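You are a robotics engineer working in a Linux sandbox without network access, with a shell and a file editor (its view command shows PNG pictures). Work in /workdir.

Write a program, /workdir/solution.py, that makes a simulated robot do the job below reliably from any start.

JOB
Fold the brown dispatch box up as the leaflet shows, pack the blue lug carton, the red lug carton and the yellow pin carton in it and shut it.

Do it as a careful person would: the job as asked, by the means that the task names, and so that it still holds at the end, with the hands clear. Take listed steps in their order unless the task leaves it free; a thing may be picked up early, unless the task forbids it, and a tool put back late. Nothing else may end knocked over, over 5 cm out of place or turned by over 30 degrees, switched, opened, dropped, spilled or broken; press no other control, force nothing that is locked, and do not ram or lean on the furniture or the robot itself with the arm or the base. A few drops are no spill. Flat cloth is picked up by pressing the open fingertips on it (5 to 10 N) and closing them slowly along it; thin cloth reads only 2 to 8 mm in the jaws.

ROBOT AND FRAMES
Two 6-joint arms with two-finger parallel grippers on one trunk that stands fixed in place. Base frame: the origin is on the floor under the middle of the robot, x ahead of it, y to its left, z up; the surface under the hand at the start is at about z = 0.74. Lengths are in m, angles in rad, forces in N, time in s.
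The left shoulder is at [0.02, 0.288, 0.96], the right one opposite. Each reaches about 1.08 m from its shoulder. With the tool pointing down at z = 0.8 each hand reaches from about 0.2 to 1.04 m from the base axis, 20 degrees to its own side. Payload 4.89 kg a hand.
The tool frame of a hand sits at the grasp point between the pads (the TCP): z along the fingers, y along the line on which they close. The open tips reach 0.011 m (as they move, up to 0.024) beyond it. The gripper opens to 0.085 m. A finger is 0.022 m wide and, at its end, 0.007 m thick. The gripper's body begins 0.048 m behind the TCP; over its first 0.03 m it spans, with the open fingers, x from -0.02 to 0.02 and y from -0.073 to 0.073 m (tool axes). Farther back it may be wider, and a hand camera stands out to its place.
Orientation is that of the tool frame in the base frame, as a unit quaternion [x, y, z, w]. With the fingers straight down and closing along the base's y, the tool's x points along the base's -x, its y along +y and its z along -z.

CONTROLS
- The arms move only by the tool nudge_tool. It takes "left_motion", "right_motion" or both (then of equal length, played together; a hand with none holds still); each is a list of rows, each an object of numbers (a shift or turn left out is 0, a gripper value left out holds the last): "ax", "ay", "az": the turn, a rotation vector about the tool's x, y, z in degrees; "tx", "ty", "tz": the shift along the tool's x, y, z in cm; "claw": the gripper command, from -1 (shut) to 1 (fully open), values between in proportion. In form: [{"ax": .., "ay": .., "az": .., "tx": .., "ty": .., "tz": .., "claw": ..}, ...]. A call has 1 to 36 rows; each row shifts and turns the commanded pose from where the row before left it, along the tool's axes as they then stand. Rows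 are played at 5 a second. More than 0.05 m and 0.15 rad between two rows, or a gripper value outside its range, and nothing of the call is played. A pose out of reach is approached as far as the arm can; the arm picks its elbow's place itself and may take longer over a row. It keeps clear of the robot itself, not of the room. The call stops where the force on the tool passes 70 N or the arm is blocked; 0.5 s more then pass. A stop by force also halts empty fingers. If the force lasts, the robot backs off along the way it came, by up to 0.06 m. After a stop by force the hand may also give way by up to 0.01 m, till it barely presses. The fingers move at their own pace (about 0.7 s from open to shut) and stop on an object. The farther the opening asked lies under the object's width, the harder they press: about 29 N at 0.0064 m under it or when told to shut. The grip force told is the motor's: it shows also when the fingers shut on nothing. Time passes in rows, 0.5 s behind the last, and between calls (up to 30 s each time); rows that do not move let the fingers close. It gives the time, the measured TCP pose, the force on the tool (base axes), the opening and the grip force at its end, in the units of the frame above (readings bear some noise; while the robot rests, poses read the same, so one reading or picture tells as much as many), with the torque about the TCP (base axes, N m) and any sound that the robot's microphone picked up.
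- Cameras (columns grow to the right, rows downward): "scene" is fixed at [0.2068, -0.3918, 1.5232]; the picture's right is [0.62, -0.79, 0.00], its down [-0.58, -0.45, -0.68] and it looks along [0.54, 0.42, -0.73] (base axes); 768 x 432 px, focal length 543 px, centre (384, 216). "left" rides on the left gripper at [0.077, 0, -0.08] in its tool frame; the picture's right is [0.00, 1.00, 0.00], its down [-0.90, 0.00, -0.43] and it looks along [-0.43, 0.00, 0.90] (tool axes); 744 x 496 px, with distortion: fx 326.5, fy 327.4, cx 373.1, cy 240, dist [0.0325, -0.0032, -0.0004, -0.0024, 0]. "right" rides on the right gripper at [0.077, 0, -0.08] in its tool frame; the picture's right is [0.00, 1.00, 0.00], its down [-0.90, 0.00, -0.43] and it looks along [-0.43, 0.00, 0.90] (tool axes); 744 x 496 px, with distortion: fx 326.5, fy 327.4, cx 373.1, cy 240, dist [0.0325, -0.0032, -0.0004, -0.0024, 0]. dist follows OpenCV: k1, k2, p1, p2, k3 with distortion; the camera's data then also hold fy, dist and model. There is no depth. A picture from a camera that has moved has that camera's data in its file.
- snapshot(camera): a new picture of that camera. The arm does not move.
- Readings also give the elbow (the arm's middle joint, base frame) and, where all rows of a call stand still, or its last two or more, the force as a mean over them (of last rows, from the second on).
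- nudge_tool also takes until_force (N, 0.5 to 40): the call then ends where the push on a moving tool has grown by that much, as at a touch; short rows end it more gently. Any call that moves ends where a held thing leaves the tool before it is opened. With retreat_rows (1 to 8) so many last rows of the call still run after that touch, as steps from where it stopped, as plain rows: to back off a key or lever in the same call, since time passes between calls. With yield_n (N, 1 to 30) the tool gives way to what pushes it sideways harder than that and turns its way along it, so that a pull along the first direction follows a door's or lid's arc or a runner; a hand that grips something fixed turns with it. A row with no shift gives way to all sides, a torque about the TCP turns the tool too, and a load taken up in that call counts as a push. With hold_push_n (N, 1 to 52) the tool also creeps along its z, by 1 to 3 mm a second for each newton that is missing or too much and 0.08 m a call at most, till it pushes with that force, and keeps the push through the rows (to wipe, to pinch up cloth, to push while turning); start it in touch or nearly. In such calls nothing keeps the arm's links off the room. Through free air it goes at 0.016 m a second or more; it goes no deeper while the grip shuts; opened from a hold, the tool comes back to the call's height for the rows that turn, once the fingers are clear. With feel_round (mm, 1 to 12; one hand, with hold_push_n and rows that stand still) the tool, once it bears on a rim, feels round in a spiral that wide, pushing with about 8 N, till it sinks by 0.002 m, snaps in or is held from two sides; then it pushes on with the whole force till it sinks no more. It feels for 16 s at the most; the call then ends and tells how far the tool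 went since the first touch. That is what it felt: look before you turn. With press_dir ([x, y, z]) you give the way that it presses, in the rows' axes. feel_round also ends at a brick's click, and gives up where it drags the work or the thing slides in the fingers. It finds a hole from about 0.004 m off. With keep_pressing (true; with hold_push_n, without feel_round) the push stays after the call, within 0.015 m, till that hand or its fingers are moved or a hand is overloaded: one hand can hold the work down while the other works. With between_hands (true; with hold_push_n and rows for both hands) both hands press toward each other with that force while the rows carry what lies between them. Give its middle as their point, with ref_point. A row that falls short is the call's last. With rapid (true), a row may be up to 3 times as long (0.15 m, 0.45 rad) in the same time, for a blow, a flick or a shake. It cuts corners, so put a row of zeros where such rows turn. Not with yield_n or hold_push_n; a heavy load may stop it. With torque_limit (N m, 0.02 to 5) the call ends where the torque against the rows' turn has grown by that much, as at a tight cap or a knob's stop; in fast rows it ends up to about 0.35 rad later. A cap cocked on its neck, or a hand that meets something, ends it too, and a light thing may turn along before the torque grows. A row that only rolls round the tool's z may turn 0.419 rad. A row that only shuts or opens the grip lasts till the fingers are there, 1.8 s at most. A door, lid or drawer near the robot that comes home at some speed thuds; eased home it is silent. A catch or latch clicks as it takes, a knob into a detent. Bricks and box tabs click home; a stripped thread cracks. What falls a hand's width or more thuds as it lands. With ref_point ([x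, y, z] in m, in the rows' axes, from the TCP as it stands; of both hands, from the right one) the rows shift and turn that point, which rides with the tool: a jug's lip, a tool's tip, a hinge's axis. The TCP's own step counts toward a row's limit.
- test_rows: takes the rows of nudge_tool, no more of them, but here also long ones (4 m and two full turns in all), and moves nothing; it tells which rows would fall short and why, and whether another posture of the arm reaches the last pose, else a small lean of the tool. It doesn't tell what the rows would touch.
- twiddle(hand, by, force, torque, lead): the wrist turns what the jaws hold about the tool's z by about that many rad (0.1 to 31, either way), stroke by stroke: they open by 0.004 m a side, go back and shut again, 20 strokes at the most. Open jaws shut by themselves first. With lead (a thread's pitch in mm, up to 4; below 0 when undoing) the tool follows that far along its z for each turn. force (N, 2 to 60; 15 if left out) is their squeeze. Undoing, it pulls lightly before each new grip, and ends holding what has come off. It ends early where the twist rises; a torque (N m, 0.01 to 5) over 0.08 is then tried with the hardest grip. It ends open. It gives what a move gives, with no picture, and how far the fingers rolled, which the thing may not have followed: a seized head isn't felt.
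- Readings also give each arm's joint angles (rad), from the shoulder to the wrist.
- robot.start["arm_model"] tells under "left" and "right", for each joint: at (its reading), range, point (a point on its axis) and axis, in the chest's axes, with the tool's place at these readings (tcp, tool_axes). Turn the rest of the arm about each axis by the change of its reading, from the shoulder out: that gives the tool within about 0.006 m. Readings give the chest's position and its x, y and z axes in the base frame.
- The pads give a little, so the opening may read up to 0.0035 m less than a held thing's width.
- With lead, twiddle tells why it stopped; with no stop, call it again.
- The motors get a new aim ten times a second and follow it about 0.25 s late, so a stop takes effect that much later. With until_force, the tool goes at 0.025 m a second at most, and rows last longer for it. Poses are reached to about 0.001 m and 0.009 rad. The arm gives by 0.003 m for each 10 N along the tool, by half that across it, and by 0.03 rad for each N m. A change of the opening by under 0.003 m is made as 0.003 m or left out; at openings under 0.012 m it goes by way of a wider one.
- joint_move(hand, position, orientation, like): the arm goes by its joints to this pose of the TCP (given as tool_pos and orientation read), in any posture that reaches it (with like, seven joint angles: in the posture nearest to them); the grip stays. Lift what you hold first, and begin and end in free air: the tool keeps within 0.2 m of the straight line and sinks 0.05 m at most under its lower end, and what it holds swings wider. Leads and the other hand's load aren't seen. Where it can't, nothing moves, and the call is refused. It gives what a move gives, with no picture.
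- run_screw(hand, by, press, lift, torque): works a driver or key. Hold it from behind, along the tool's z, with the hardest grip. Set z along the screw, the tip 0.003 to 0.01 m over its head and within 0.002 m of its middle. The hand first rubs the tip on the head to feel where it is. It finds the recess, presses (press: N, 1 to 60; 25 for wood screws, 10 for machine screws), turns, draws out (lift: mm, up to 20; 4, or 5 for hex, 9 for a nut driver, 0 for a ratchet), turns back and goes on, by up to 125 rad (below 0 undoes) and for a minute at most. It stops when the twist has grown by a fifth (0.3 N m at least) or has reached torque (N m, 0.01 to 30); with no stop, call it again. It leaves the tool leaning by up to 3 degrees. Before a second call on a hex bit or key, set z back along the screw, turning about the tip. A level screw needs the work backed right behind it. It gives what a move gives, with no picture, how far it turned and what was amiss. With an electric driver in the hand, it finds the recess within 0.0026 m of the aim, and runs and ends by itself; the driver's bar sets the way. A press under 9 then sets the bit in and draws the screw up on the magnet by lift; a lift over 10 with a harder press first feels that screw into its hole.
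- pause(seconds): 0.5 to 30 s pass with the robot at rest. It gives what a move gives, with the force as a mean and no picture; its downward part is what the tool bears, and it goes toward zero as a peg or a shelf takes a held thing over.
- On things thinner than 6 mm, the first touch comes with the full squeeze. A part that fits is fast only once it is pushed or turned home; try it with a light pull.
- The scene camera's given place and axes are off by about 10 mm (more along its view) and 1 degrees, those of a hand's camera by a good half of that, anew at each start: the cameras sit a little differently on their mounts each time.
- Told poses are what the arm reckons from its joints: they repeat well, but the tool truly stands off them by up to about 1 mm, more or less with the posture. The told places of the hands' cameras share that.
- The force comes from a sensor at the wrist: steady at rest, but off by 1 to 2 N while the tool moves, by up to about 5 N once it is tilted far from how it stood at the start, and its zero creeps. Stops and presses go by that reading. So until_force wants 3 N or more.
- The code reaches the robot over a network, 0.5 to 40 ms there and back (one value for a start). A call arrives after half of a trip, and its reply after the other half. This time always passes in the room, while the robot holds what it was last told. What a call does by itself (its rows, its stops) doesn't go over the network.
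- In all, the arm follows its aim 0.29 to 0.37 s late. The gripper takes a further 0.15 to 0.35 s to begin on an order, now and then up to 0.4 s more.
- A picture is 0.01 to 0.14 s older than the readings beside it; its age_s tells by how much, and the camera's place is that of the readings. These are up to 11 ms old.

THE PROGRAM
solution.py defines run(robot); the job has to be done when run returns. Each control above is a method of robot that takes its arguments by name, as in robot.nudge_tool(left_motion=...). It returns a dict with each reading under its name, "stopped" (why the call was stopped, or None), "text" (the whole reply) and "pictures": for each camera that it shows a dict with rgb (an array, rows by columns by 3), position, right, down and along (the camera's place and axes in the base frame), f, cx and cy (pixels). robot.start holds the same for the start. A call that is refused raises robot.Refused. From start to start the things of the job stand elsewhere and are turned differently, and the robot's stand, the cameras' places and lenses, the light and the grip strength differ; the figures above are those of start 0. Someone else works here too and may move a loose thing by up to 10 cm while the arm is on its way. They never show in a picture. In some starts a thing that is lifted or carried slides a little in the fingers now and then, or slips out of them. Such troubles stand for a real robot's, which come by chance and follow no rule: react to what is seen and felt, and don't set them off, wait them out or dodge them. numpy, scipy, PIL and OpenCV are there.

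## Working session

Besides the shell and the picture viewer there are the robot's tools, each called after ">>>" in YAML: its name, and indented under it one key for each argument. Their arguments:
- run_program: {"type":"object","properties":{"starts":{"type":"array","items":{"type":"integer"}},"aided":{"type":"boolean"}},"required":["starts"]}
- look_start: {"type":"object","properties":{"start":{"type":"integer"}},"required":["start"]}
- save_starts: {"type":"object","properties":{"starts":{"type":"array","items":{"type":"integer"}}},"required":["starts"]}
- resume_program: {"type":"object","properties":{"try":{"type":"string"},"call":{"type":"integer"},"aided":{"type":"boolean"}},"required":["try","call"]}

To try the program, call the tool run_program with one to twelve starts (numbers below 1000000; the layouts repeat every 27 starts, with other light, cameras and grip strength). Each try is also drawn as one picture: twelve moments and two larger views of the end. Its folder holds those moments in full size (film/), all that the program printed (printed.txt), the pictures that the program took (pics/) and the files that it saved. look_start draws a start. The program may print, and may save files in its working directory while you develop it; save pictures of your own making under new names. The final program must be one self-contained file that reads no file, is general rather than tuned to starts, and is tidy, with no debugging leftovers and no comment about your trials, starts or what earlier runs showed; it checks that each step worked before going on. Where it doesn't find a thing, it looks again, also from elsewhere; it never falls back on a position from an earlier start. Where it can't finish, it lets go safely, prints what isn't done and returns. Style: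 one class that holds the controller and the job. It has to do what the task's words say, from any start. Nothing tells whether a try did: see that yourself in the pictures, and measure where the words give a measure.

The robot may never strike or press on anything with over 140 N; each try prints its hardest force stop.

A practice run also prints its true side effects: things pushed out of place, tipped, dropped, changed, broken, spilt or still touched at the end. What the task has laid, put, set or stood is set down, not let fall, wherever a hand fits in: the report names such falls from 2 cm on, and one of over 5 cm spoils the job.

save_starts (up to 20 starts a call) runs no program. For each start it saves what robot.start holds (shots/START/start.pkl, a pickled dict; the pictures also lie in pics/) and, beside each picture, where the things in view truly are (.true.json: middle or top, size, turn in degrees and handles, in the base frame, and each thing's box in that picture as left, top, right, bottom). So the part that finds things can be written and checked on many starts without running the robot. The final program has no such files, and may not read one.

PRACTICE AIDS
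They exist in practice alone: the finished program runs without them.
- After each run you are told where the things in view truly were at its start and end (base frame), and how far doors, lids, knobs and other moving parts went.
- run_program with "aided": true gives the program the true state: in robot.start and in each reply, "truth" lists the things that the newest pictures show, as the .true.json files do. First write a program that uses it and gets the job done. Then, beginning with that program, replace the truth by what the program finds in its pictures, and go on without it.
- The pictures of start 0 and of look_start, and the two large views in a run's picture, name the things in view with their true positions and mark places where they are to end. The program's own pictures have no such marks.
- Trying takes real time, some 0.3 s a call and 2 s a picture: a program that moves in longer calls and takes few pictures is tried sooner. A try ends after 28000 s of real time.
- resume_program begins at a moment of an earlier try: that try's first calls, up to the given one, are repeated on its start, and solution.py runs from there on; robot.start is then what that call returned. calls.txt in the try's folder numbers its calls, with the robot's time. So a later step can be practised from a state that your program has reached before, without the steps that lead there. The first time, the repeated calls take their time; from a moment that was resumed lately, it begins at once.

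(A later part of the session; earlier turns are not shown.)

>>> run_program:
  starts: [0,5,6,7,16,18,22,26]
  aided: true

```text
start 0: the program ran to its end; ended at 935 s after 447 calls; force stops 0; side effects: none; picture: runs/044_start0/film.png
truly, at the start (base frame, m): brown dispatch box middle [0.72, -0.027, 0.741], turned -108.0 degrees; blue lug carton middle [0.646, -0.319, 0.752], turned 148.0 degrees; brown dispatch box inside top [0.722, -0.028, 0.743], turned -108.0 degrees; red lug carton middle [0.858, -0.268, 0.752], turned -14.0 degrees; yellow pin carton middle [0.73, 0.197, 0.752], turned -134.0 degrees; brown dispatch box inner wall middle [0.58, 0.02, 0.741], turned to 0.0 degrees (shut 90.0, open 0.0); brown dispatch box left front ear middle [0.664, 0.117, 0.741], turned to -0.0 degrees (shut 90.0, open 0.0); brown dispatch box wall top middle [0.604, 0.012, 0.741], turned to -0.0 degrees (shut 90.0, open 0.0); brown dispatch box right side middle [0.683, -0.14, 0.741], turned to 0.0 degrees (shut 90.0, open 0.0); brown dispatch box front wall middle [0.629, 0.003, 0.741], turned to -0.0 degrees (shut 90.0, open 0.0); brown dispatch box right back ear middle [0.774, -0.171, 0.741], turned to 0.0 degrees (shut 90.0, open 0.0); brown dispatch box right front ear middle [0.588, -0.109, 0.741], turned to -0.0 degrees (shut 90.0, open 0.0); brown dispatch box left side middle [0.758, 0.086, 0.741], turned to 0.0 degrees (shut 90.0, open 0.0); brown dispatch box right lid wing middle [0.867, -0.191, 0.741], turned to 0.0 degrees (shut 90.0, open 0.0)
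truly, at the end (base frame, m): brown dispatch box middle [0.654, -0.023, 0.741], turned -89.0 degrees; brown dispatch box right lid wing middle [0.659, -0.115, 0.769], turned to 90.3 degrees (shut 90.0, open 0.0); brown dispatch box left lid wing middle [0.657, 0.069, 0.769], turned to 90.4 degrees (shut 90.0, open 0.0); brown dispatch box right side middle [0.655, -0.119, 0.764], turned to 91.2 degrees (shut 90.0, open 0.0); brown dispatch box left side middle [0.652, 0.073, 0.764], turned to 90.7 degrees (shut 90.0, open 0.0); brown dispatch box lid middle [0.661, -0.023, 0.786], turned to 93.3 degrees (shut 90.0, open 0.0); brown dispatch box wall top middle [0.583, -0.024, 0.787], turned to 87.8 degrees (shut 90.0, open 0.0); brown dispatch box back wall middle [0.729, -0.022, 0.764], turned to 87.2 degrees (shut 90.0, open 0.0); brown dispatch box lid flap middle [0.591, -0.024, 0.767], turned to 86.2 degrees (shut 90.0, open 0.0); brown dispatch box inner wall middle [0.586, -0.024, 0.765], turned to 91.3 degrees (shut 90.0, open 0.0); brown dispatch box front wall middle [0.579, -0.024, 0.764], turned to 89.3 degrees (shut 90.0, open 0.0)
truly, parts that move: brown dispatch box inner wall turns from 90 (shut) to 0 (open) degrees: 0 at the start, 0 to 108.7 on the way, 91.3 at the end; brown dispatch box left front ear turns from 90 (shut) to 0 (open) degrees: -0 at the start, -58.4 to 152.5 on the way, 89.6 at the end; brown dispatch box wall top turns from 90 (shut) to 0 (open) degrees: -0 at the start, -0 to 98.9 on the way, 87.8 at the end; brown dispatch box right side turns from 90 (shut) to 0 (open) degrees: 0 at the start, 0 to 155.6 on the way, 91.2 at the end; brown dispatch box front wall turns from 90 (shut) to 0 (open) degrees: -0 at the start,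 -0 to 90.8 on the way, 89.3 at the end; brown dispatch box right back ear turns from 90 (shut) to 0 (open) degrees: 0 at the start, -62.3 to 153.5 on the way, 89.4 at the end; brown dispatch box right front ear turns from 90 (shut) to 0 (open) degrees: -0 at the start, -62.3 to 152.8 on the way, 89.6 at the end; brown dispatch box left side turns from 90 (shut) to 0 (open) degrees: 0 at the start, 0 to 154.4 on the way, 90.7 at the end
The box is folded, packed and shut.

start 5: the program ran to its end; ended at 945 s after 469 calls; force stops 0; side effects: none; picture: runs/044_start5/film.png
truly, at the start (base frame, m): brown dispatch box middle [0.649, -0.052, 0.741], turned -95.0 degrees; blue lug carton middle [0.533, -0.279, 0.752], turned 167.0 degrees; brown dispatch box inside top [0.65, -0.052, 0.743], turned -95.0 degrees; red lug carton middle [0.667, -0.264, 0.752], turned -144.0 degrees; yellow pin carton middle [0.598, 0.191, 0.752], turned -114.0 degrees; brown dispatch box left front ear middle [0.561, 0.076, 0.741], turned to -0.0 degrees (shut 90.0, open 0.0); brown dispatch box left side middle [0.66, 0.066, 0.741], turned to 0.0 degrees (shut 90.0, open 0.0); brown dispatch box left back ear middle [0.756, 0.057, 0.741], turned to 0.0 degrees (shut 90.0, open 0.0); brown dispatch box front wall middle [0.552, -0.043, 0.741], turned to -0.0 degrees (shut 90.0, open 0.0); brown dispatch box right front ear middle [0.539, -0.161, 0.741], turned to -0.0 degrees (shut 90.0, open 0.0); brown dispatch box wall top middle [0.527, -0.041, 0.741], turned to -0.0 degrees (shut 90.0, open 0.0); brown dispatch box inner wall middle [0.501, -0.038, 0.741], turned to 0.0 degrees (shut 90.0, open 0.0); brown dispatch box right side middle [0.637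, -0.171, 0.741], turned to 0.0 degrees (shut 90.0, open 0.0); brown dispatch box back wall middle [0.745, -0.061, 0.741], turned to -0.0 degrees (shut 90.0, open 0.0); brown dispatch box left lid wing middle [0.849, 0.038, 0.741], turned to 0.0 degrees (shut 90.0, open 0.0); brown dispatch box right back ear middle [0.733, -0.18, 0.741], turned to 0.0 degrees (shut 90.0, open 0.0)
truly, at the end (base frame, m): brown dispatch box middle [0.602, -0.027, 0.741], turned -88.0 degrees; brown dispatch box left lid wing middle [0.604, 0.066, 0.77], turned to 89.5 degrees (shut 90.0, open 0.0); brown dispatch box right lid wing middle [0.609, -0.118, 0.77], turned to 90.4 degrees (shut 90.0, open 0.0); brown dispatch box left side middle [0.599, 0.07, 0.764], turned to 90.6 degrees (shut 90.0, open 0.0); brown dispatch box right side middle [0.604, -0.122, 0.764], turned to 91.5 degrees (shut 90.0, open 0.0); brown dispatch box lid middle [0.609, -0.026, 0.787], turned to 92.7 degrees (shut 90.0, open 0.0); brown dispatch box wall top middle [0.531, -0.028, 0.787], turned to 88.8 degrees (shut 90.0, open 0.0); brown dispatch box back wall middle [0.677, -0.025, 0.764], turned to 87.2 degrees (shut 90.0, open 0.0); brown dispatch box lid flap middle [0.539, -0.028, 0.769], turned to 86.8 degrees (shut 90.0, open 0.0); brown dispatch box inner wall middle [0.535, -0.028, 0.765], turned to 90.3 degrees (shut 90.0, open 0.0); brown dispatch box front wall middle [0.528, -0.029, 0.764], turned to 89.3 degrees (shut 90.0, open 0.0)
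truly, parts that move: brown dispatch box left front ear turns from 90 (shut) to 0 (open) degrees: -0 at the start, -62 to 153.3 on the way, 89.6 at the end; brown dispatch box left side turns from 90 (shut) to 0 (open) degrees: 0 at the start, 0 to 155.5 on the way, 90.6 at the end; brown dispatch box left back ear turns from 90 (shut) to 0 (open) degrees: 0 at the start, -62 to 153.2 on the way, 89.4 at the end; brown dispatch box front wall turns from 90 (shut) to 0 (open) degrees: -0 at the start, -0 to 90.8 on the way, 89.3 at the end; brown dispatch box right front ear turns from 90 (shut) to 0 (open) degrees: -0 at the start, -66.6 to 153.2 on the way, 89.6 at the end; brown dispatch box wall top turns from 90 (shut) to 0 (open) degrees: -0 at the start, -0 to 98.9 on the way, 88.8 at the end; brown dispatch box inner wall turns from 90 (shut) to 0 (open) degrees: 0 at the start, 0 to 108.8 on the way, 90.3 at the end; brown dispatch box right side turns from 90 (shut) to 0 (open) degrees: 0 at the start, 0 to 156.9 on the way, 91.5 at the end
The box is folded, packed and shut.

start 6: the program ran to its end; ended at 994 s after 481 calls; force stops 0; side effects: none; picture: runs/044_start6/film.png
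truly, at the start (base frame, m): brown dispatch box middle [0.727, 0.025, 0.741], turned -117.0 degrees; blue lug carton middle [0.638, -0.224, 0.752], turned 92.0 degrees; brown dispatch box inside top [0.729, 0.024, 0.743], turned -117.0 degrees; red lug carton middle [0.75, -0.213, 0.752], turned -98.0 degrees; yellow pin carton middle [0.668, 0.282, 0.752], turned 39.0 degrees; brown dispatch box right back ear middle [0.759, -0.125, 0.741], turned to 0.0 degrees (shut 90.0, open 0.0); brown dispatch box right side middle [0.673, -0.081, 0.741], turned to 0.0 degrees (shut 90.0, open 0.0); brown dispatch box right lid wing middle [0.848, -0.159, 0.741], turned to 0.0 degrees (shut 90.0, open 0.0); brown dispatch box right front ear middle [0.585, -0.036, 0.741], turned to -0.0 degrees (shut 90.0, open 0.0); brown dispatch box left front ear middle [0.693, 0.176, 0.741], turned to -0.0 degrees (shut 90.0, open 0.0); brown dispatch box inner wall middle [0.596, 0.092, 0.741], turned to 0.0 degrees (shut 90.0, open 0.0); brown dispatch box wall top middle [0.618, 0.081, 0.741], turned to -0.0 degrees (shut 90.0, open 0.0); brown dispatch box front wall middle [0.641, 0.069, 0.741], turned to -0.0 degrees (shut 90.0, open 0.0); brown dispatch box back wall middle [0.813, -0.019, 0.741], turned to -0.0 degrees (shut 90.0, open 0.0); brown dispatch box lid middle [0.895, -0.061, 0.741], turned to 0.0 degrees (shut 90.0, open 0.0); brown dispatch box left side middle [0.782, 0.131, 0.741], turned to 0.0 degrees (shut 90.0, open 0.0)
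truly, at the end (base frame, m): brown dispatch box middle [0.604, 0.018, 0.741], turned -88.0 degrees; brown dispatch box left lid wing middle [0.606, 0.11, 0.769], turned to 90.6 degrees (shut 90.0, open 0.0); brown dispatch box right lid wing middle [0.611, -0.073, 0.769], turned to 90.1 degrees (shut 90.0, open 0.0); brown dispatch box left side middle [0.601, 0.114, 0.764], turned to 90.8 degrees (shut 90.0, open 0.0); brown dispatch box right side middle [0.607, -0.078, 0.764], turned to 91.2 degrees (shut 90.0, open 0.0); brown dispatch box lid middle [0.611, 0.019, 0.786], turned to 92.9 degrees (shut 90.0, open 0.0); brown dispatch box wall top middle [0.533, 0.016, 0.787], turned to 86.8 degrees (shut 90.0, open 0.0); brown dispatch box back wall middle [0.679, 0.02, 0.764], turned to 87.2 degrees (shut 90.0, open 0.0); brown dispatch box lid flap middle [0.541, 0.017, 0.768], turned to 86.6 degrees (shut 90.0, open 0.0); brown dispatch box inner wall middle [0.537, 0.016, 0.765], turned to 92.3 degrees (shut 90.0, open 0.0); brown dispatch box front wall middle [0.53, 0.016, 0.764], turned to 89.4 degrees (shut 90.0, open 0.0)
truly, parts that move: brown dispatch box right back ear turns from 90 (shut) to 0 (open) degrees: 0 at the start, -63.2 to 153.1 on the way, 89.4 at the end; brown dispatch box right side turns from 90 (shut) to 0 (open) degrees: 0 at the start, 0 to 155.9 on the way, 91.2 at the end; brown dispatch box right lid wing turns from 90 (shut) to 0 (open) degrees: 0 at the start, 0 to 154.1 on the way, 90.1 at the end; brown dispatch box right front ear turns from 90 (shut) to 0 (open) degrees: -0 at the start, -63.2 to 152.6 on the way, 89.6 at the end; brown dispatch box left front ear turns from 90 (shut) to 0 (open) degrees: -0 at the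 start, -56.4 to 153.4 on the way, 89.6 at the end; brown dispatch box inner wall turns from 90 (shut) to 0 (open) degrees: 0 at the start, 0 to 108.5 on the way, 92.3 at the end; brown dispatch box wall top turns from 90 (shut) to 0 (open) degrees: -0 at the start, -0 to 98.9 on the way, 86.8 at the end; brown dispatch box front wall turns from 90 (shut) to 0 (open) degrees: -0 at the start, -0 to 90.8 on the way, 89.4 at the end
The box is folded, packed and shut.

start 7: the program ran to its end; ended at 992 s after 469 calls; force stops 0; side effects: none; picture: runs/044_start7/film.png
truly, at the start (base frame, m): brown dispatch box middle [0.663, -0.129, 0.741], turned -67.0 degrees; blue lug carton middle [0.53, -0.324, 0.752], turned 166.0 degrees; brown dispatch box inside top [0.665, -0.129, 0.743], turned -67.0 degrees; red lug carton middle [0.736, -0.36, 0.752], turned 46.0 degrees; yellow pin carton middle [0.647, 0.107, 0.752], turned -139.0 degrees; brown dispatch box right front ear middle [0.617, -0.277, 0.741], turned to -0.0 degrees (shut 90.0, open 0.0); brown dispatch box inner wall middle [0.527, -0.186, 0.741], turned to 0.0 degrees (shut 90.0, open 0.0); brown dispatch box wall top middle [0.55, -0.177, 0.741], turned to -0.0 degrees (shut 90.0, open 0.0); brown dispatch box front wall middle [0.574, -0.167, 0.741], turned to -0.0 degrees (shut 90.0, open 0.0); brown dispatch box left side middle [0.618, -0.019, 0.741], turned to 0.0 degrees (shut 90.0, open 0.0); brown dispatch box right side middle [0.709, -0.239, 0.741], turned to 0.0 degrees (shut 90.0, open 0.0); brown dispatch box left front ear middle [0.526, -0.058, 0.741], turned to -0.0 degrees (shut 90.0, open 0.0); brown dispatch box left back ear middle [0.707, 0.017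, 0.741], turned to 0.0 degrees (shut 90.0, open 0.0); brown dispatch box left lid wing middle [0.798, 0.045, 0.741], turned to 0.0 degrees (shut 90.0, open 0.0); brown dispatch box right back ear middle [0.798, -0.202, 0.741], turned to 0.0 degrees (shut 90.0, open 0.0); brown dispatch box back wall middle [0.753, -0.092, 0.741], turned to -0.0 degrees (shut 90.0, open 0.0)
truly, at the end (base frame, m): brown dispatch box middle [0.603, -0.033, 0.741], turned -89.0 degrees; brown dispatch box left lid wing middle [0.605, 0.059, 0.77], turned to 89.7 degrees (shut 90.0, open 0.0); brown dispatch box right lid wing middle [0.61, -0.125, 0.77], turned to 89.3 degrees (shut 90.0, open 0.0); brown dispatch box left side middle [0.601, 0.063, 0.764], turned to 90.7 degrees (shut 90.0, open 0.0); brown dispatch box right side middle [0.606, -0.129, 0.764], turned to 91.6 degrees (shut 90.0, open 0.0); brown dispatch box lid middle [0.61, -0.033, 0.787], turned to 92.5 degrees (shut 90.0, open 0.0); brown dispatch box wall top middle [0.532, -0.035, 0.787], turned to 89.6 degrees (shut 90.0, open 0.0); brown dispatch box back wall middle [0.678, -0.031, 0.764], turned to 87.1 degrees (shut 90.0, open 0.0); brown dispatch box lid flap middle [0.541, -0.034, 0.769], turned to 86.9 degrees (shut 90.0, open 0.0); brown dispatch box inner wall middle [0.536, -0.035, 0.764], turned to 89.5 degrees (shut 90.0, open 0.0); brown dispatch box front wall middle [0.529, -0.035, 0.764], turned to 89.3 degrees (shut 90.0, open 0.0)
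truly, parts that move: brown dispatch box right front ear turns from 90 (shut) to 0 (open) degrees: -0 at the start, -63.5 to 152.5 on the way, 89.6 at the end; brown dispatch box inner wall turns from 90 (shut) to 0 (open) degrees: 0 at the start, 0 to 108.9 on the way, 89.5 at the end; brown dispatch box wall top turns from 90 (shut) to 0 (open) degrees: -0 at the start, -0 to 99.1 on the way, 89.6 at the end; brown dispatch box front wall turns from 90 (shut) to 0 (open) degrees: -0 at the start, -0 to 90.8 on the way, 89.3 at the end; brown dispatch box left side turns from 90 (shut) to 0 (open) degrees: 0 at the start, 0 to 155.5 on the way, 90.7 at the end; brown dispatch box right side turns from 90 (shut) to 0 (open) degrees: 0 at the start, 0 to 155.9 on the way, 91.6 at the end; brown dispatch box left front ear turns from 90 (shut) to 0 (open) degrees: -0 at the start, -62 to 153 on the way, 89.6 at the end; brown dispatch box left back ear turns from 90 (shut) to 0 (open) degrees: 0 at the start, -61.9 to 153 on the way, 89.4 at the end
The box is folded, packed and shut.

start 16: the program ran to its end; ended at 1073 s after 509 calls; force stops 0; side effects: none; picture: runs/044_start16/film.png
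truly, at the start (base frame, m): brown dispatch box middle [0.608, -0.165, 0.741], turned -103.0 degrees; blue lug carton middle [0.531, -0.339, 0.752], turned 47.0 degrees; brown dispatch box inside top [0.609, -0.166, 0.743], turned -103.0 degrees; red lug carton middle [0.692, -0.371, 0.752], turned 157.0 degrees; yellow pin carton middle [0.615, 0.099, 0.752], turned -106.0 degrees; brown dispatch box left front ear middle [0.537, -0.027, 0.741], turned to -0.0 degrees (shut 90.0, open 0.0); brown dispatch box left side middle [0.634, -0.049, 0.741], turned to 0.0 degrees (shut 90.0, open 0.0); brown dispatch box right side middle [0.582, -0.281, 0.741], turned to 0.0 degrees (shut 90.0, open 0.0); brown dispatch box right back ear middle [0.675, -0.302, 0.741], turned to 0.0 degrees (shut 90.0, open 0.0); brown dispatch box front wall middle [0.513, -0.144, 0.741], turned to -0.0 degrees (shut 90.0, open 0.0); brown dispatch box wall top middle [0.488, -0.138, 0.741], turned to -0.0 degrees (shut 90.0, open 0.0); brown dispatch box inner wall middle [0.463, -0.132, 0.741], turned to -0.0 degrees (shut 90.0, open 0.0); brown dispatch box right front ear middle [0.485, -0.259, 0.741], turned to -0.0 degrees (shut 90.0, open 0.0); brown dispatch box left back ear middle [0.728, -0.07, 0.741], turned to 0.0 degrees (shut 90.0, open 0.0); brown dispatch box right lid wing middle [0.77, -0.314, 0.741], turned to 0.0 degrees (shut 90.0, open 0.0); brown dispatch box back wall middle [0.702, -0.186, 0.741], turned to -0.0 degrees (shut 90.0, open 0.0)
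truly, at the end (base frame, m): brown dispatch box middle [0.603, -0.033, 0.741], turned -89.0 degrees; brown dispatch box left lid wing middle [0.605, 0.059, 0.769], turned to 90.6 degrees (shut 90.0, open 0.0); brown dispatch box right lid wing middle [0.609, -0.125, 0.769], turned to 89.6 degrees (shut 90.0, open 0.0); brown dispatch box left side middle [0.601, 0.063, 0.764], turned to 90.8 degrees (shut 90.0, open 0.0); brown dispatch box right side middle [0.605, -0.129, 0.764], turned to 90.7 degrees (shut 90.0, open 0.0); brown dispatch box lid middle [0.61, -0.033, 0.786], turned to 92.8 degrees (shut 90.0, open 0.0); brown dispatch box wall top middle [0.532, -0.034, 0.787], turned to 87.3 degrees (shut 90.0, open 0.0); brown dispatch box back wall middle [0.678, -0.031, 0.764], turned to 87.2 degrees (shut 90.0, open 0.0); brown dispatch box lid flap middle [0.54, -0.034, 0.768], turned to 86.7 degrees (shut 90.0, open 0.0); brown dispatch box inner wall middle [0.536, -0.034, 0.765], turned to 91.8 degrees (shut 90.0, open 0.0); brown dispatch box front wall middle [0.528, -0.034, 0.764], turned to 89.3 degrees (shut 90.0, open 0.0)
truly, parts that move: brown dispatch box left front ear turns from 90 (shut) to 0 (open) degrees: -0 at the start, -68.1 to 153.2 on the way, 89.6 at the end; brown dispatch box left side turns from 90 (shut) to 0 (open) degrees: 0 at the start, 0 to 157.4 on the way, 90.8 at the end; brown dispatch box right side turns from 90 (shut) to 0 (open) degrees: 0 at the start, 0 to 155.6 on the way, 90.7 at the end; brown dispatch box right back ear turns from 90 (shut) to 0 (open) degrees: 0 at the start, -62.4 to 152.9 on the way, 89.4 at the end; brown dispatch box front wall turns from 90 (shut) to 0 (open) degrees: -0 at the start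, -0 to 90.7 on the way, 89.3 at the end; brown dispatch box wall top turns from 90 (shut) to 0 (open) degrees: -0 at the start, -0 to 98.6 on the way, 87.3 at the end; brown dispatch box inner wall turns from 90 (shut) to 0 (open) degrees: -0 at the start, -0 to 108.9 on the way, 91.8 at the end; brown dispatch box right front ear turns from 90 (shut) to 0 (open) degrees: -0 at the start, -62.5 to 153.4 on the way, 89.6 at the end
The box is folded, packed and shut.

start 18: the program ran to its end; ended at 930 s after 450 calls; force stops 0; side effects: none; picture: runs/044_start18/film.png
truly, at the start (base frame, m): brown dispatch box middle [0.748, 0.022, 0.741], turned -98.0 degrees; blue lug carton middle [0.645, -0.195, 0.752], turned 22.0 degrees; brown dispatch box inside top [0.75, 0.022, 0.743], turned -98.0 degrees; red lug carton middle [0.76, -0.198, 0.752], turned -145.0 degrees; yellow pin carton middle [0.688, 0.261, 0.752], turned 33.0 degrees; brown dispatch box left front ear middle [0.667, 0.154, 0.741], turned to -0.0 degrees (shut 90.0, open 0.0); brown dispatch box left side middle [0.765, 0.14, 0.741], turned to 0.0 degrees (shut 90.0, open 0.0); brown dispatch box inner wall middle [0.601, 0.043, 0.741], turned to 0.0 degrees (shut 90.0, open 0.0); brown dispatch box wall top middle [0.627, 0.039, 0.741], turned to -0.0 degrees (shut 90.0, open 0.0); brown dispatch box front wall middle [0.652, 0.036, 0.741], turned to -0.0 degrees (shut 90.0, open 0.0); brown dispatch box right front ear middle [0.633, -0.082, 0.741], turned to -0.0 degrees (shut 90.0, open 0.0); brown dispatch box right side middle [0.731, -0.096, 0.741], turned to 0.0 degrees (shut 90.0, open 0.0); brown dispatch box left back ear middle [0.86, 0.126, 0.741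], turned to 0.0 degrees (shut 90.0, open 0.0)
truly, at the end (base frame, m): brown dispatch box right lid wing middle [0.609, -0.077, 0.769], turned to 90.3 degrees (shut 90.0, open 0.0); brown dispatch box left lid wing middle [0.605, 0.107, 0.769], turned to 89.9 degrees (shut 90.0, open 0.0); brown dispatch box right side middle [0.605, -0.081, 0.764], turned to 90.8 degrees (shut 90.0, open 0.0); brown dispatch box left side middle [0.6, 0.111, 0.764], turned to 90.8 degrees (shut 90.0, open 0.0); brown dispatch box lid middle [0.61, 0.015, 0.786], turned to 93.2 degrees (shut 90.0, open 0.0); brown dispatch box wall top middle [0.532, 0.013, 0.787], turned to 89.1 degrees (shut 90.0, open 0.0); brown dispatch box back wall middle [0.678, 0.017, 0.764], turned to 87.2 degrees (shut 90.0, open 0.0); brown dispatch box lid flap middle [0.54, 0.013, 0.767], turned to 86.3 degrees (shut 90.0, open 0.0); brown dispatch box inner wall middle [0.536, 0.013, 0.765], turned to 90.0 degrees (shut 90.0, open 0.0); brown dispatch box front wall middle [0.528, 0.013, 0.764], turned to 89.3 degrees (shut 90.0, open 0.0)
truly, parts that move: brown dispatch box left front ear turns from 90 (shut) to 0 (open) degrees: -0 at the start, -58.9 to 152.7 on the way, 89.6 at the end; brown dispatch box left side turns from 90 (shut) to 0 (open) degrees: 0 at the start, 0 to 154.5 on the way, 90.8 at the end; brown dispatch box inner wall turns from 90 (shut) to 0 (open) degrees: 0 at the start, 0 to 107.5 on the way, 90 at the end; brown dispatch box wall top turns from 90 (shut) to 0 (open) degrees: -0 at the start, -0 to 98.6 on the way, 89.1 at the end; brown dispatch box front wall turns from 90 (shut) to 0 (open) degrees: -0 at the start, -0 to 90.7 on the way, 89.3 at the end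; brown dispatch box right front ear turns from 90 (shut) to 0 (open) degrees: -0 at the start, -62.8 to 152.7 on the way, 89.6 at the end; brown dispatch box right side turns from 90 (shut) to 0 (open) degrees: 0 at the start, 0 to 155.7 on the way, 90.8 at the end; brown dispatch box left back ear turns from 90 (shut) to 0 (open) degrees: 0 at the start, -58.8 to 152.9 on the way, 89.4 at the end
The box is folded, packed and shut.

start 22: the program ran to its end; ended at 945 s after 447 calls; force stops 0; side effects: none; picture: runs/044_start22/film.png
truly, at the start (base frame, m): brown dispatch box middle [0.625, 0.046, 0.741], turned -95.0 degrees; blue lug carton middle [0.547, -0.19, 0.752], turned -56.0 degrees; brown dispatch box inside top [0.627, 0.046, 0.743], turned -95.0 degrees; red lug carton middle [0.75, -0.186, 0.752], turned -67.0 degrees; yellow pin carton middle [0.666, 0.271, 0.752], turned 117.0 degrees; brown dispatch box left side middle [0.636, 0.165, 0.741], turned to 0.0 degrees (shut 90.0, open 0.0); brown dispatch box left front ear middle [0.537, 0.173, 0.741], turned to -0.0 degrees (shut 90.0, open 0.0); brown dispatch box left back ear middle [0.731, 0.156, 0.741], turned to 0.0 degrees (shut 90.0, open 0.0); brown dispatch box right back ear middle [0.711, -0.081, 0.741], turned to 0.0 degrees (shut 90.0, open 0.0); yellow cloth middle [0.869, -0.502, 0.758], its own corners [[0.802, -0.436, 0.741], [0.766, -0.521, 0.761], [0.969, -0.531, 0.743], [0.904, -0.4, 0.741]], 34% lying open; brown dispatch box front wall middle [0.529, 0.055, 0.741], turned to -0.0 degrees (shut 90.0, open 0.0); brown dispatch box right lid wing middle [0.806, -0.079, 0.741], turned to 0.0 degrees (shut 90.0, open 0.0); brown dispatch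 box wall top middle [0.503, 0.057, 0.741], turned to -0.0 degrees (shut 90.0, open 0.0); brown dispatch box right side middle [0.615, -0.072, 0.741], turned to 0.0 degrees (shut 90.0, open 0.0); brown dispatch box inner wall middle [0.478, 0.059, 0.741], turned to 0.0 degrees (shut 90.0, open 0.0); brown dispatch box back wall middle [0.722, 0.038, 0.741], turned to -0.0 degrees (shut 90.0, open 0.0)
truly, at the end (base frame, m): brown dispatch box middle [0.603, 0.016, 0.741], turned -88.0 degrees; brown dispatch box left lid wing middle [0.604, 0.108, 0.77], turned to 89.5 degrees (shut 90.0, open 0.0); brown dispatch box right lid wing middle [0.609, -0.076, 0.77], turned to 89.8 degrees (shut 90.0, open 0.0); brown dispatch box left side middle [0.6, 0.112, 0.764], turned to 90.8 degrees (shut 90.0, open 0.0); brown dispatch box right side middle [0.605, -0.08, 0.764], turned to 90.9 degrees (shut 90.0, open 0.0); brown dispatch box lid middle [0.61, 0.016, 0.787], turned to 92.4 degrees (shut 90.0, open 0.0); brown dispatch box wall top middle [0.532, 0.014, 0.787], turned to 87.8 degrees (shut 90.0, open 0.0); brown dispatch box back wall middle [0.678, 0.018, 0.764], turned to 87.1 degrees (shut 90.0, open 0.0); brown dispatch box lid flap middle [0.54, 0.014, 0.77], turned to 87.1 degrees (shut 90.0, open 0.0); brown dispatch box inner wall middle [0.535, 0.014, 0.765], turned to 91.3 degrees (shut 90.0, open 0.0); brown dispatch box front wall middle [0.528, 0.014, 0.764], turned to 89.3 degrees (shut 90.0, open 0.0)
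truly, parts that move: brown dispatch box left side turns from 90 (shut) to 0 (open) degrees: 0 at the start, 0 to 156 on the way, 90.8 at the end; brown dispatch box left front ear turns from 90 (shut) to 0 (open) degrees: -0 at the start, -63.7 to 152.4 on the way, 89.6 at the end; brown dispatch box left back ear turns from 90 (shut) to 0 (open) degrees: 0 at the start, -63.6 to 152.6 on the way, 89.4 at the end; brown dispatch box right back ear turns from 90 (shut) to 0 (open) degrees: 0 at the start, -61.9 to 152.8 on the way, 89.4 at the end; brown dispatch box front wall turns from 90 (shut) to 0 (open) degrees: -0 at the start, -0 to 90.7 on the way, 89.3 at the end; brown dispatch box right lid wing turns from 90 (shut) to 0 (open) degrees: 0 at the start, 0 to 153.7 on the way, 89.8 at the end; brown dispatch box wall top turns from 90 (shut) to 0 (open) degrees: -0 at the start, -0 to 98.8 on the way, 87.8 at the end; brown dispatch box right side turns from 90 (shut) to 0 (open) degrees: 0 at the start, 0 to 155.5 on the way, 90.9 at the end
The box is folded, packed and shut.

start 26: the program ran to its end; ended at 951 s after 456 calls; force stops 0; side effects: none; picture: runs/044_start26/film.png
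truly, at the start (base frame, m): brown dispatch box middle [0.595, -0.051, 0.741], turned -74.0 degrees; blue lug carton middle [0.563, -0.274, 0.752], turned -105.0 degrees; brown dispatch box inside top [0.597, -0.051, 0.743], turned -74.0 degrees; red lug carton middle [0.666, -0.33, 0.752], turned 33.0 degrees; yellow pin carton middle [0.636, 0.196, 0.752], turned -54.0 degrees; brown dispatch box left back ear middle [0.654, 0.09, 0.741], turned to 0.0 degrees (shut 90.0, open 0.0); brown dispatch box left side middle [0.561, 0.063, 0.741], turned to 0.0 degrees (shut 90.0, open 0.0); brown dispatch box left lid wing middle [0.747, 0.107, 0.741], turned to 0.0 degrees (shut 90.0, open 0.0); brown dispatch box left front ear middle [0.466, 0.035, 0.741], turned to -0.0 degrees (shut 90.0, open 0.0); brown dispatch box back wall middle [0.688, -0.024, 0.741], turned to -0.0 degrees (shut 90.0, open 0.0); brown dispatch box right side middle [0.629, -0.166, 0.741], turned to 0.0 degrees (shut 90.0, open 0.0); brown dispatch box right front ear middle [0.533, -0.193, 0.741], turned to -0.0 degrees (shut 90.0, open 0.0); brown dispatch box lid middle [0.776, 0.002, 0.741], turned to 0.0 degrees (shut 90.0, open 0.0); brown dispatch box right back ear middle [0.721, -0.138, 0.741], turned to 0.0 degrees (shut 90.0, open 0.0); brown dispatch box front wall middle [0.502, -0.079, 0.741], turned to -0.0 degrees (shut 90.0, open 0.0); brown dispatch box wall top middle [0.477, -0.086, 0.741], turned to -0.0 degrees (shut 90.0, open 0.0)
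truly, at the end (base frame, m): brown dispatch box middle [0.601, -0.035, 0.741], turned -89.0 degrees; brown dispatch box left lid wing middle [0.604, 0.057, 0.77], turned to 89.2 degrees (shut 90.0, open 0.0); brown dispatch box right lid wing middle [0.607, -0.127, 0.77], turned to 90.2 degrees (shut 90.0, open 0.0); brown dispatch box left side middle [0.6, 0.061, 0.764], turned to 90.8 degrees (shut 90.0, open 0.0); brown dispatch box right side middle [0.603, -0.131, 0.764], turned to 91.5 degrees (shut 90.0, open 0.0); brown dispatch box lid middle [0.608, -0.035, 0.787], turned to 92.6 degrees (shut 90.0, open 0.0); brown dispatch box wall top middle [0.53, -0.036, 0.787], turned to 88.5 degrees (shut 90.0, open 0.0); brown dispatch box back wall middle [0.677, -0.034, 0.764], turned to 87.1 degrees (shut 90.0, open 0.0); brown dispatch box lid flap middle [0.539, -0.036, 0.769], turned to 86.9 degrees (shut 90.0, open 0.0); brown dispatch box inner wall middle [0.534, -0.036, 0.765], turned to 90.6 degrees (shut 90.0, open 0.0); brown dispatch box front wall middle [0.527, -0.037, 0.764], turned to 89.3 degrees (shut 90.0, open 0.0)
truly, parts that move: brown dispatch box left back ear turns from 90 (shut) to 0 (open) degrees: 0 at the start, -67.9 to 153.1 on the way, 89.4 at the end; brown dispatch box left side turns from 90 (shut) to 0 (open) degrees: 0 at the start, 0 to 157.3 on the way, 90.8 at the end; brown dispatch box left lid wing turns from 90 (shut) to 0 (open) degrees: 0 at the start, 0 to 152.9 on the way, 89.2 at the end; brown dispatch box left front ear turns from 90 (shut) to 0 (open) degrees: -0 at the start, -67.9 to 152.9 on the way, 89.6 at the end; brown dispatch box back wall turns from 90 (shut) to 0 (open) degrees: -0 at the start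, -1.5 to 90.6 on the way, 87.1 at the end; brown dispatch box right side turns from 90 (shut) to 0 (open) degrees: 0 at the start, 0 to 155.8 on the way, 91.5 at the end; brown dispatch box right front ear turns from 90 (shut) to 0 (open) degrees: -0 at the start, -63.1 to 152.9 on the way, 89.6 at the end; brown dispatch box lid turns from 90 (shut) to 0 (open) degrees: 0 at the start, -0.5 to 92.6 on the way, 92.6 at the end
The box is folded, packed and shut.
```

```bash
cd /workdir && python3 sm.py 044
```

```text
== 044_start0 [(0:0 1:36 2:82 3:135 4:146 5:200 6:242 7:260 8:354 9:422)]
   END 447 t 934.4 BW=87 LBE=89 LFE=90 LID=93 LS=91 LW=90 RBE=89 RFE=90 RS=91 RW=90 WT=88
   The box is folded, packed and shut.
== 044_start5 [(0:0 1:36 2:61 3:113 4:124 5:178 6:221 7:239 8:333 9:443)]
   8  >> 344 ['stopped in row 6 (right hand): the held thing left the tool; the commanded pose is now the measured one']
   8  >> 413 ['stopped in row 11 (left hand): the held thing left the tool; the commanded pose is now the measured one']
   END 469 t 944.3 BW=87 LBE=89 LFE=90 LID=93 LS=91 LW=90 RBE=89 RFE=90 RS=92 RW=90 WT=89
   The box is folded, packed and shut.
== 044_start6 [(0:0 1:36 2:113 3:165 4:176 5:230 6:275 7:293 8:388 9:456)]
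   END 481 t 993.2 BW=87 LBE=89 LFE=90 LID=93 LS=91 LW=91 RBE=89 RFE=90 RS=91 RW=90 WT=87
   The box is folded, packed and shut.
== 044_start7 [(0:0 1:36 2:105 3:157 4:168 5:222 6:263 7:281 8:376 9:444)]
   END 469 t 990.9 BW=87 LBE=89 LFE=90 LID=92 LS=91 LW=90 RBE=89 RFE=90 RS=92 RW=89 WT=90
   The box is folded, packed and shut.
== 044_start16 [(0:0 1:36 2:105 3:195 4:206 5:260 6:303 7:321 8:416 9:484)]
   2  box 133 2 True [0.84] [ 607.6 -167. -12.7] err [-0.4 -1. 0.3] {'LS': 50, 'LFE': -5, 'LBE': -6} | LBE=-32 LFE=-32 LS=92
   2  box 139 1 True [0.75, 0.75] [ 607.5 -167. -12.7] err [-0.5 -1. 0.3] {} | LBE=-32 LFE=-32 LS=92
   2  box 151 2 True [0.82] [ 608.1 -167.4 -12.8] err [ 0.1 -0.4 0.2] {'LS': 60, 'LFE': -28, 'LBE': -20} | LBE=-38 LFE=-38 LS=94
   2  box 158 1 True [0.76] [ 608.2 -167.2 -12.8] err [ 0.2 -0.2 0.2] {} | LBE=-38 LFE=-38 LS=94
   END 509 t 1072.3 BW=87 FLAP=87 LBE=89 LFE=90 LID=93 LS=91 LW=91 RBE=89 RS=91 RW=90 WT=87
   The box is folded, packed and shut.
== 044_start18 [(0:0 1:36 2:82 3:134 4:145 5:200 6:245 7:263 8:357 9:425)]
   END 450 t 929.4 BW=87 LBE=89 LFE=90 LID=93 LS=91 LW=90 RBE=89 RFE=90 RS=91 RW=90 WT=89
   The box is folded, packed and shut.
== 044_start22 [(0:0 1:36 2:81 3:133 4:144 5:198 6:240 7:258 8:354 9:422)]
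   1  >> 53 ['stopped in row 4 (right hand): the held thing left the tool; the commanded pose is now the measured one']
   END 447 t 944.6 BW=87 LBE=89 LFE=90 LID=92 LS=91 LW=90 RBE=89 RFE=90 RS=91 RW=90 WT=88
   The box is folded, packed and shut.
== 044_start26 [(0:0 1:36 2:91 3:144 4:155 5:209 6:251 7:269 8:363 9:431)]
   END 456 t 950.5 BW=87 FLAP=87 FW=89 IW=91 LBE=89 LFE=90 LID=93 LS=91 LW=89 RBE=89 RS=92 RW=90 WT=88
   The box is folded, packed and shut.
```

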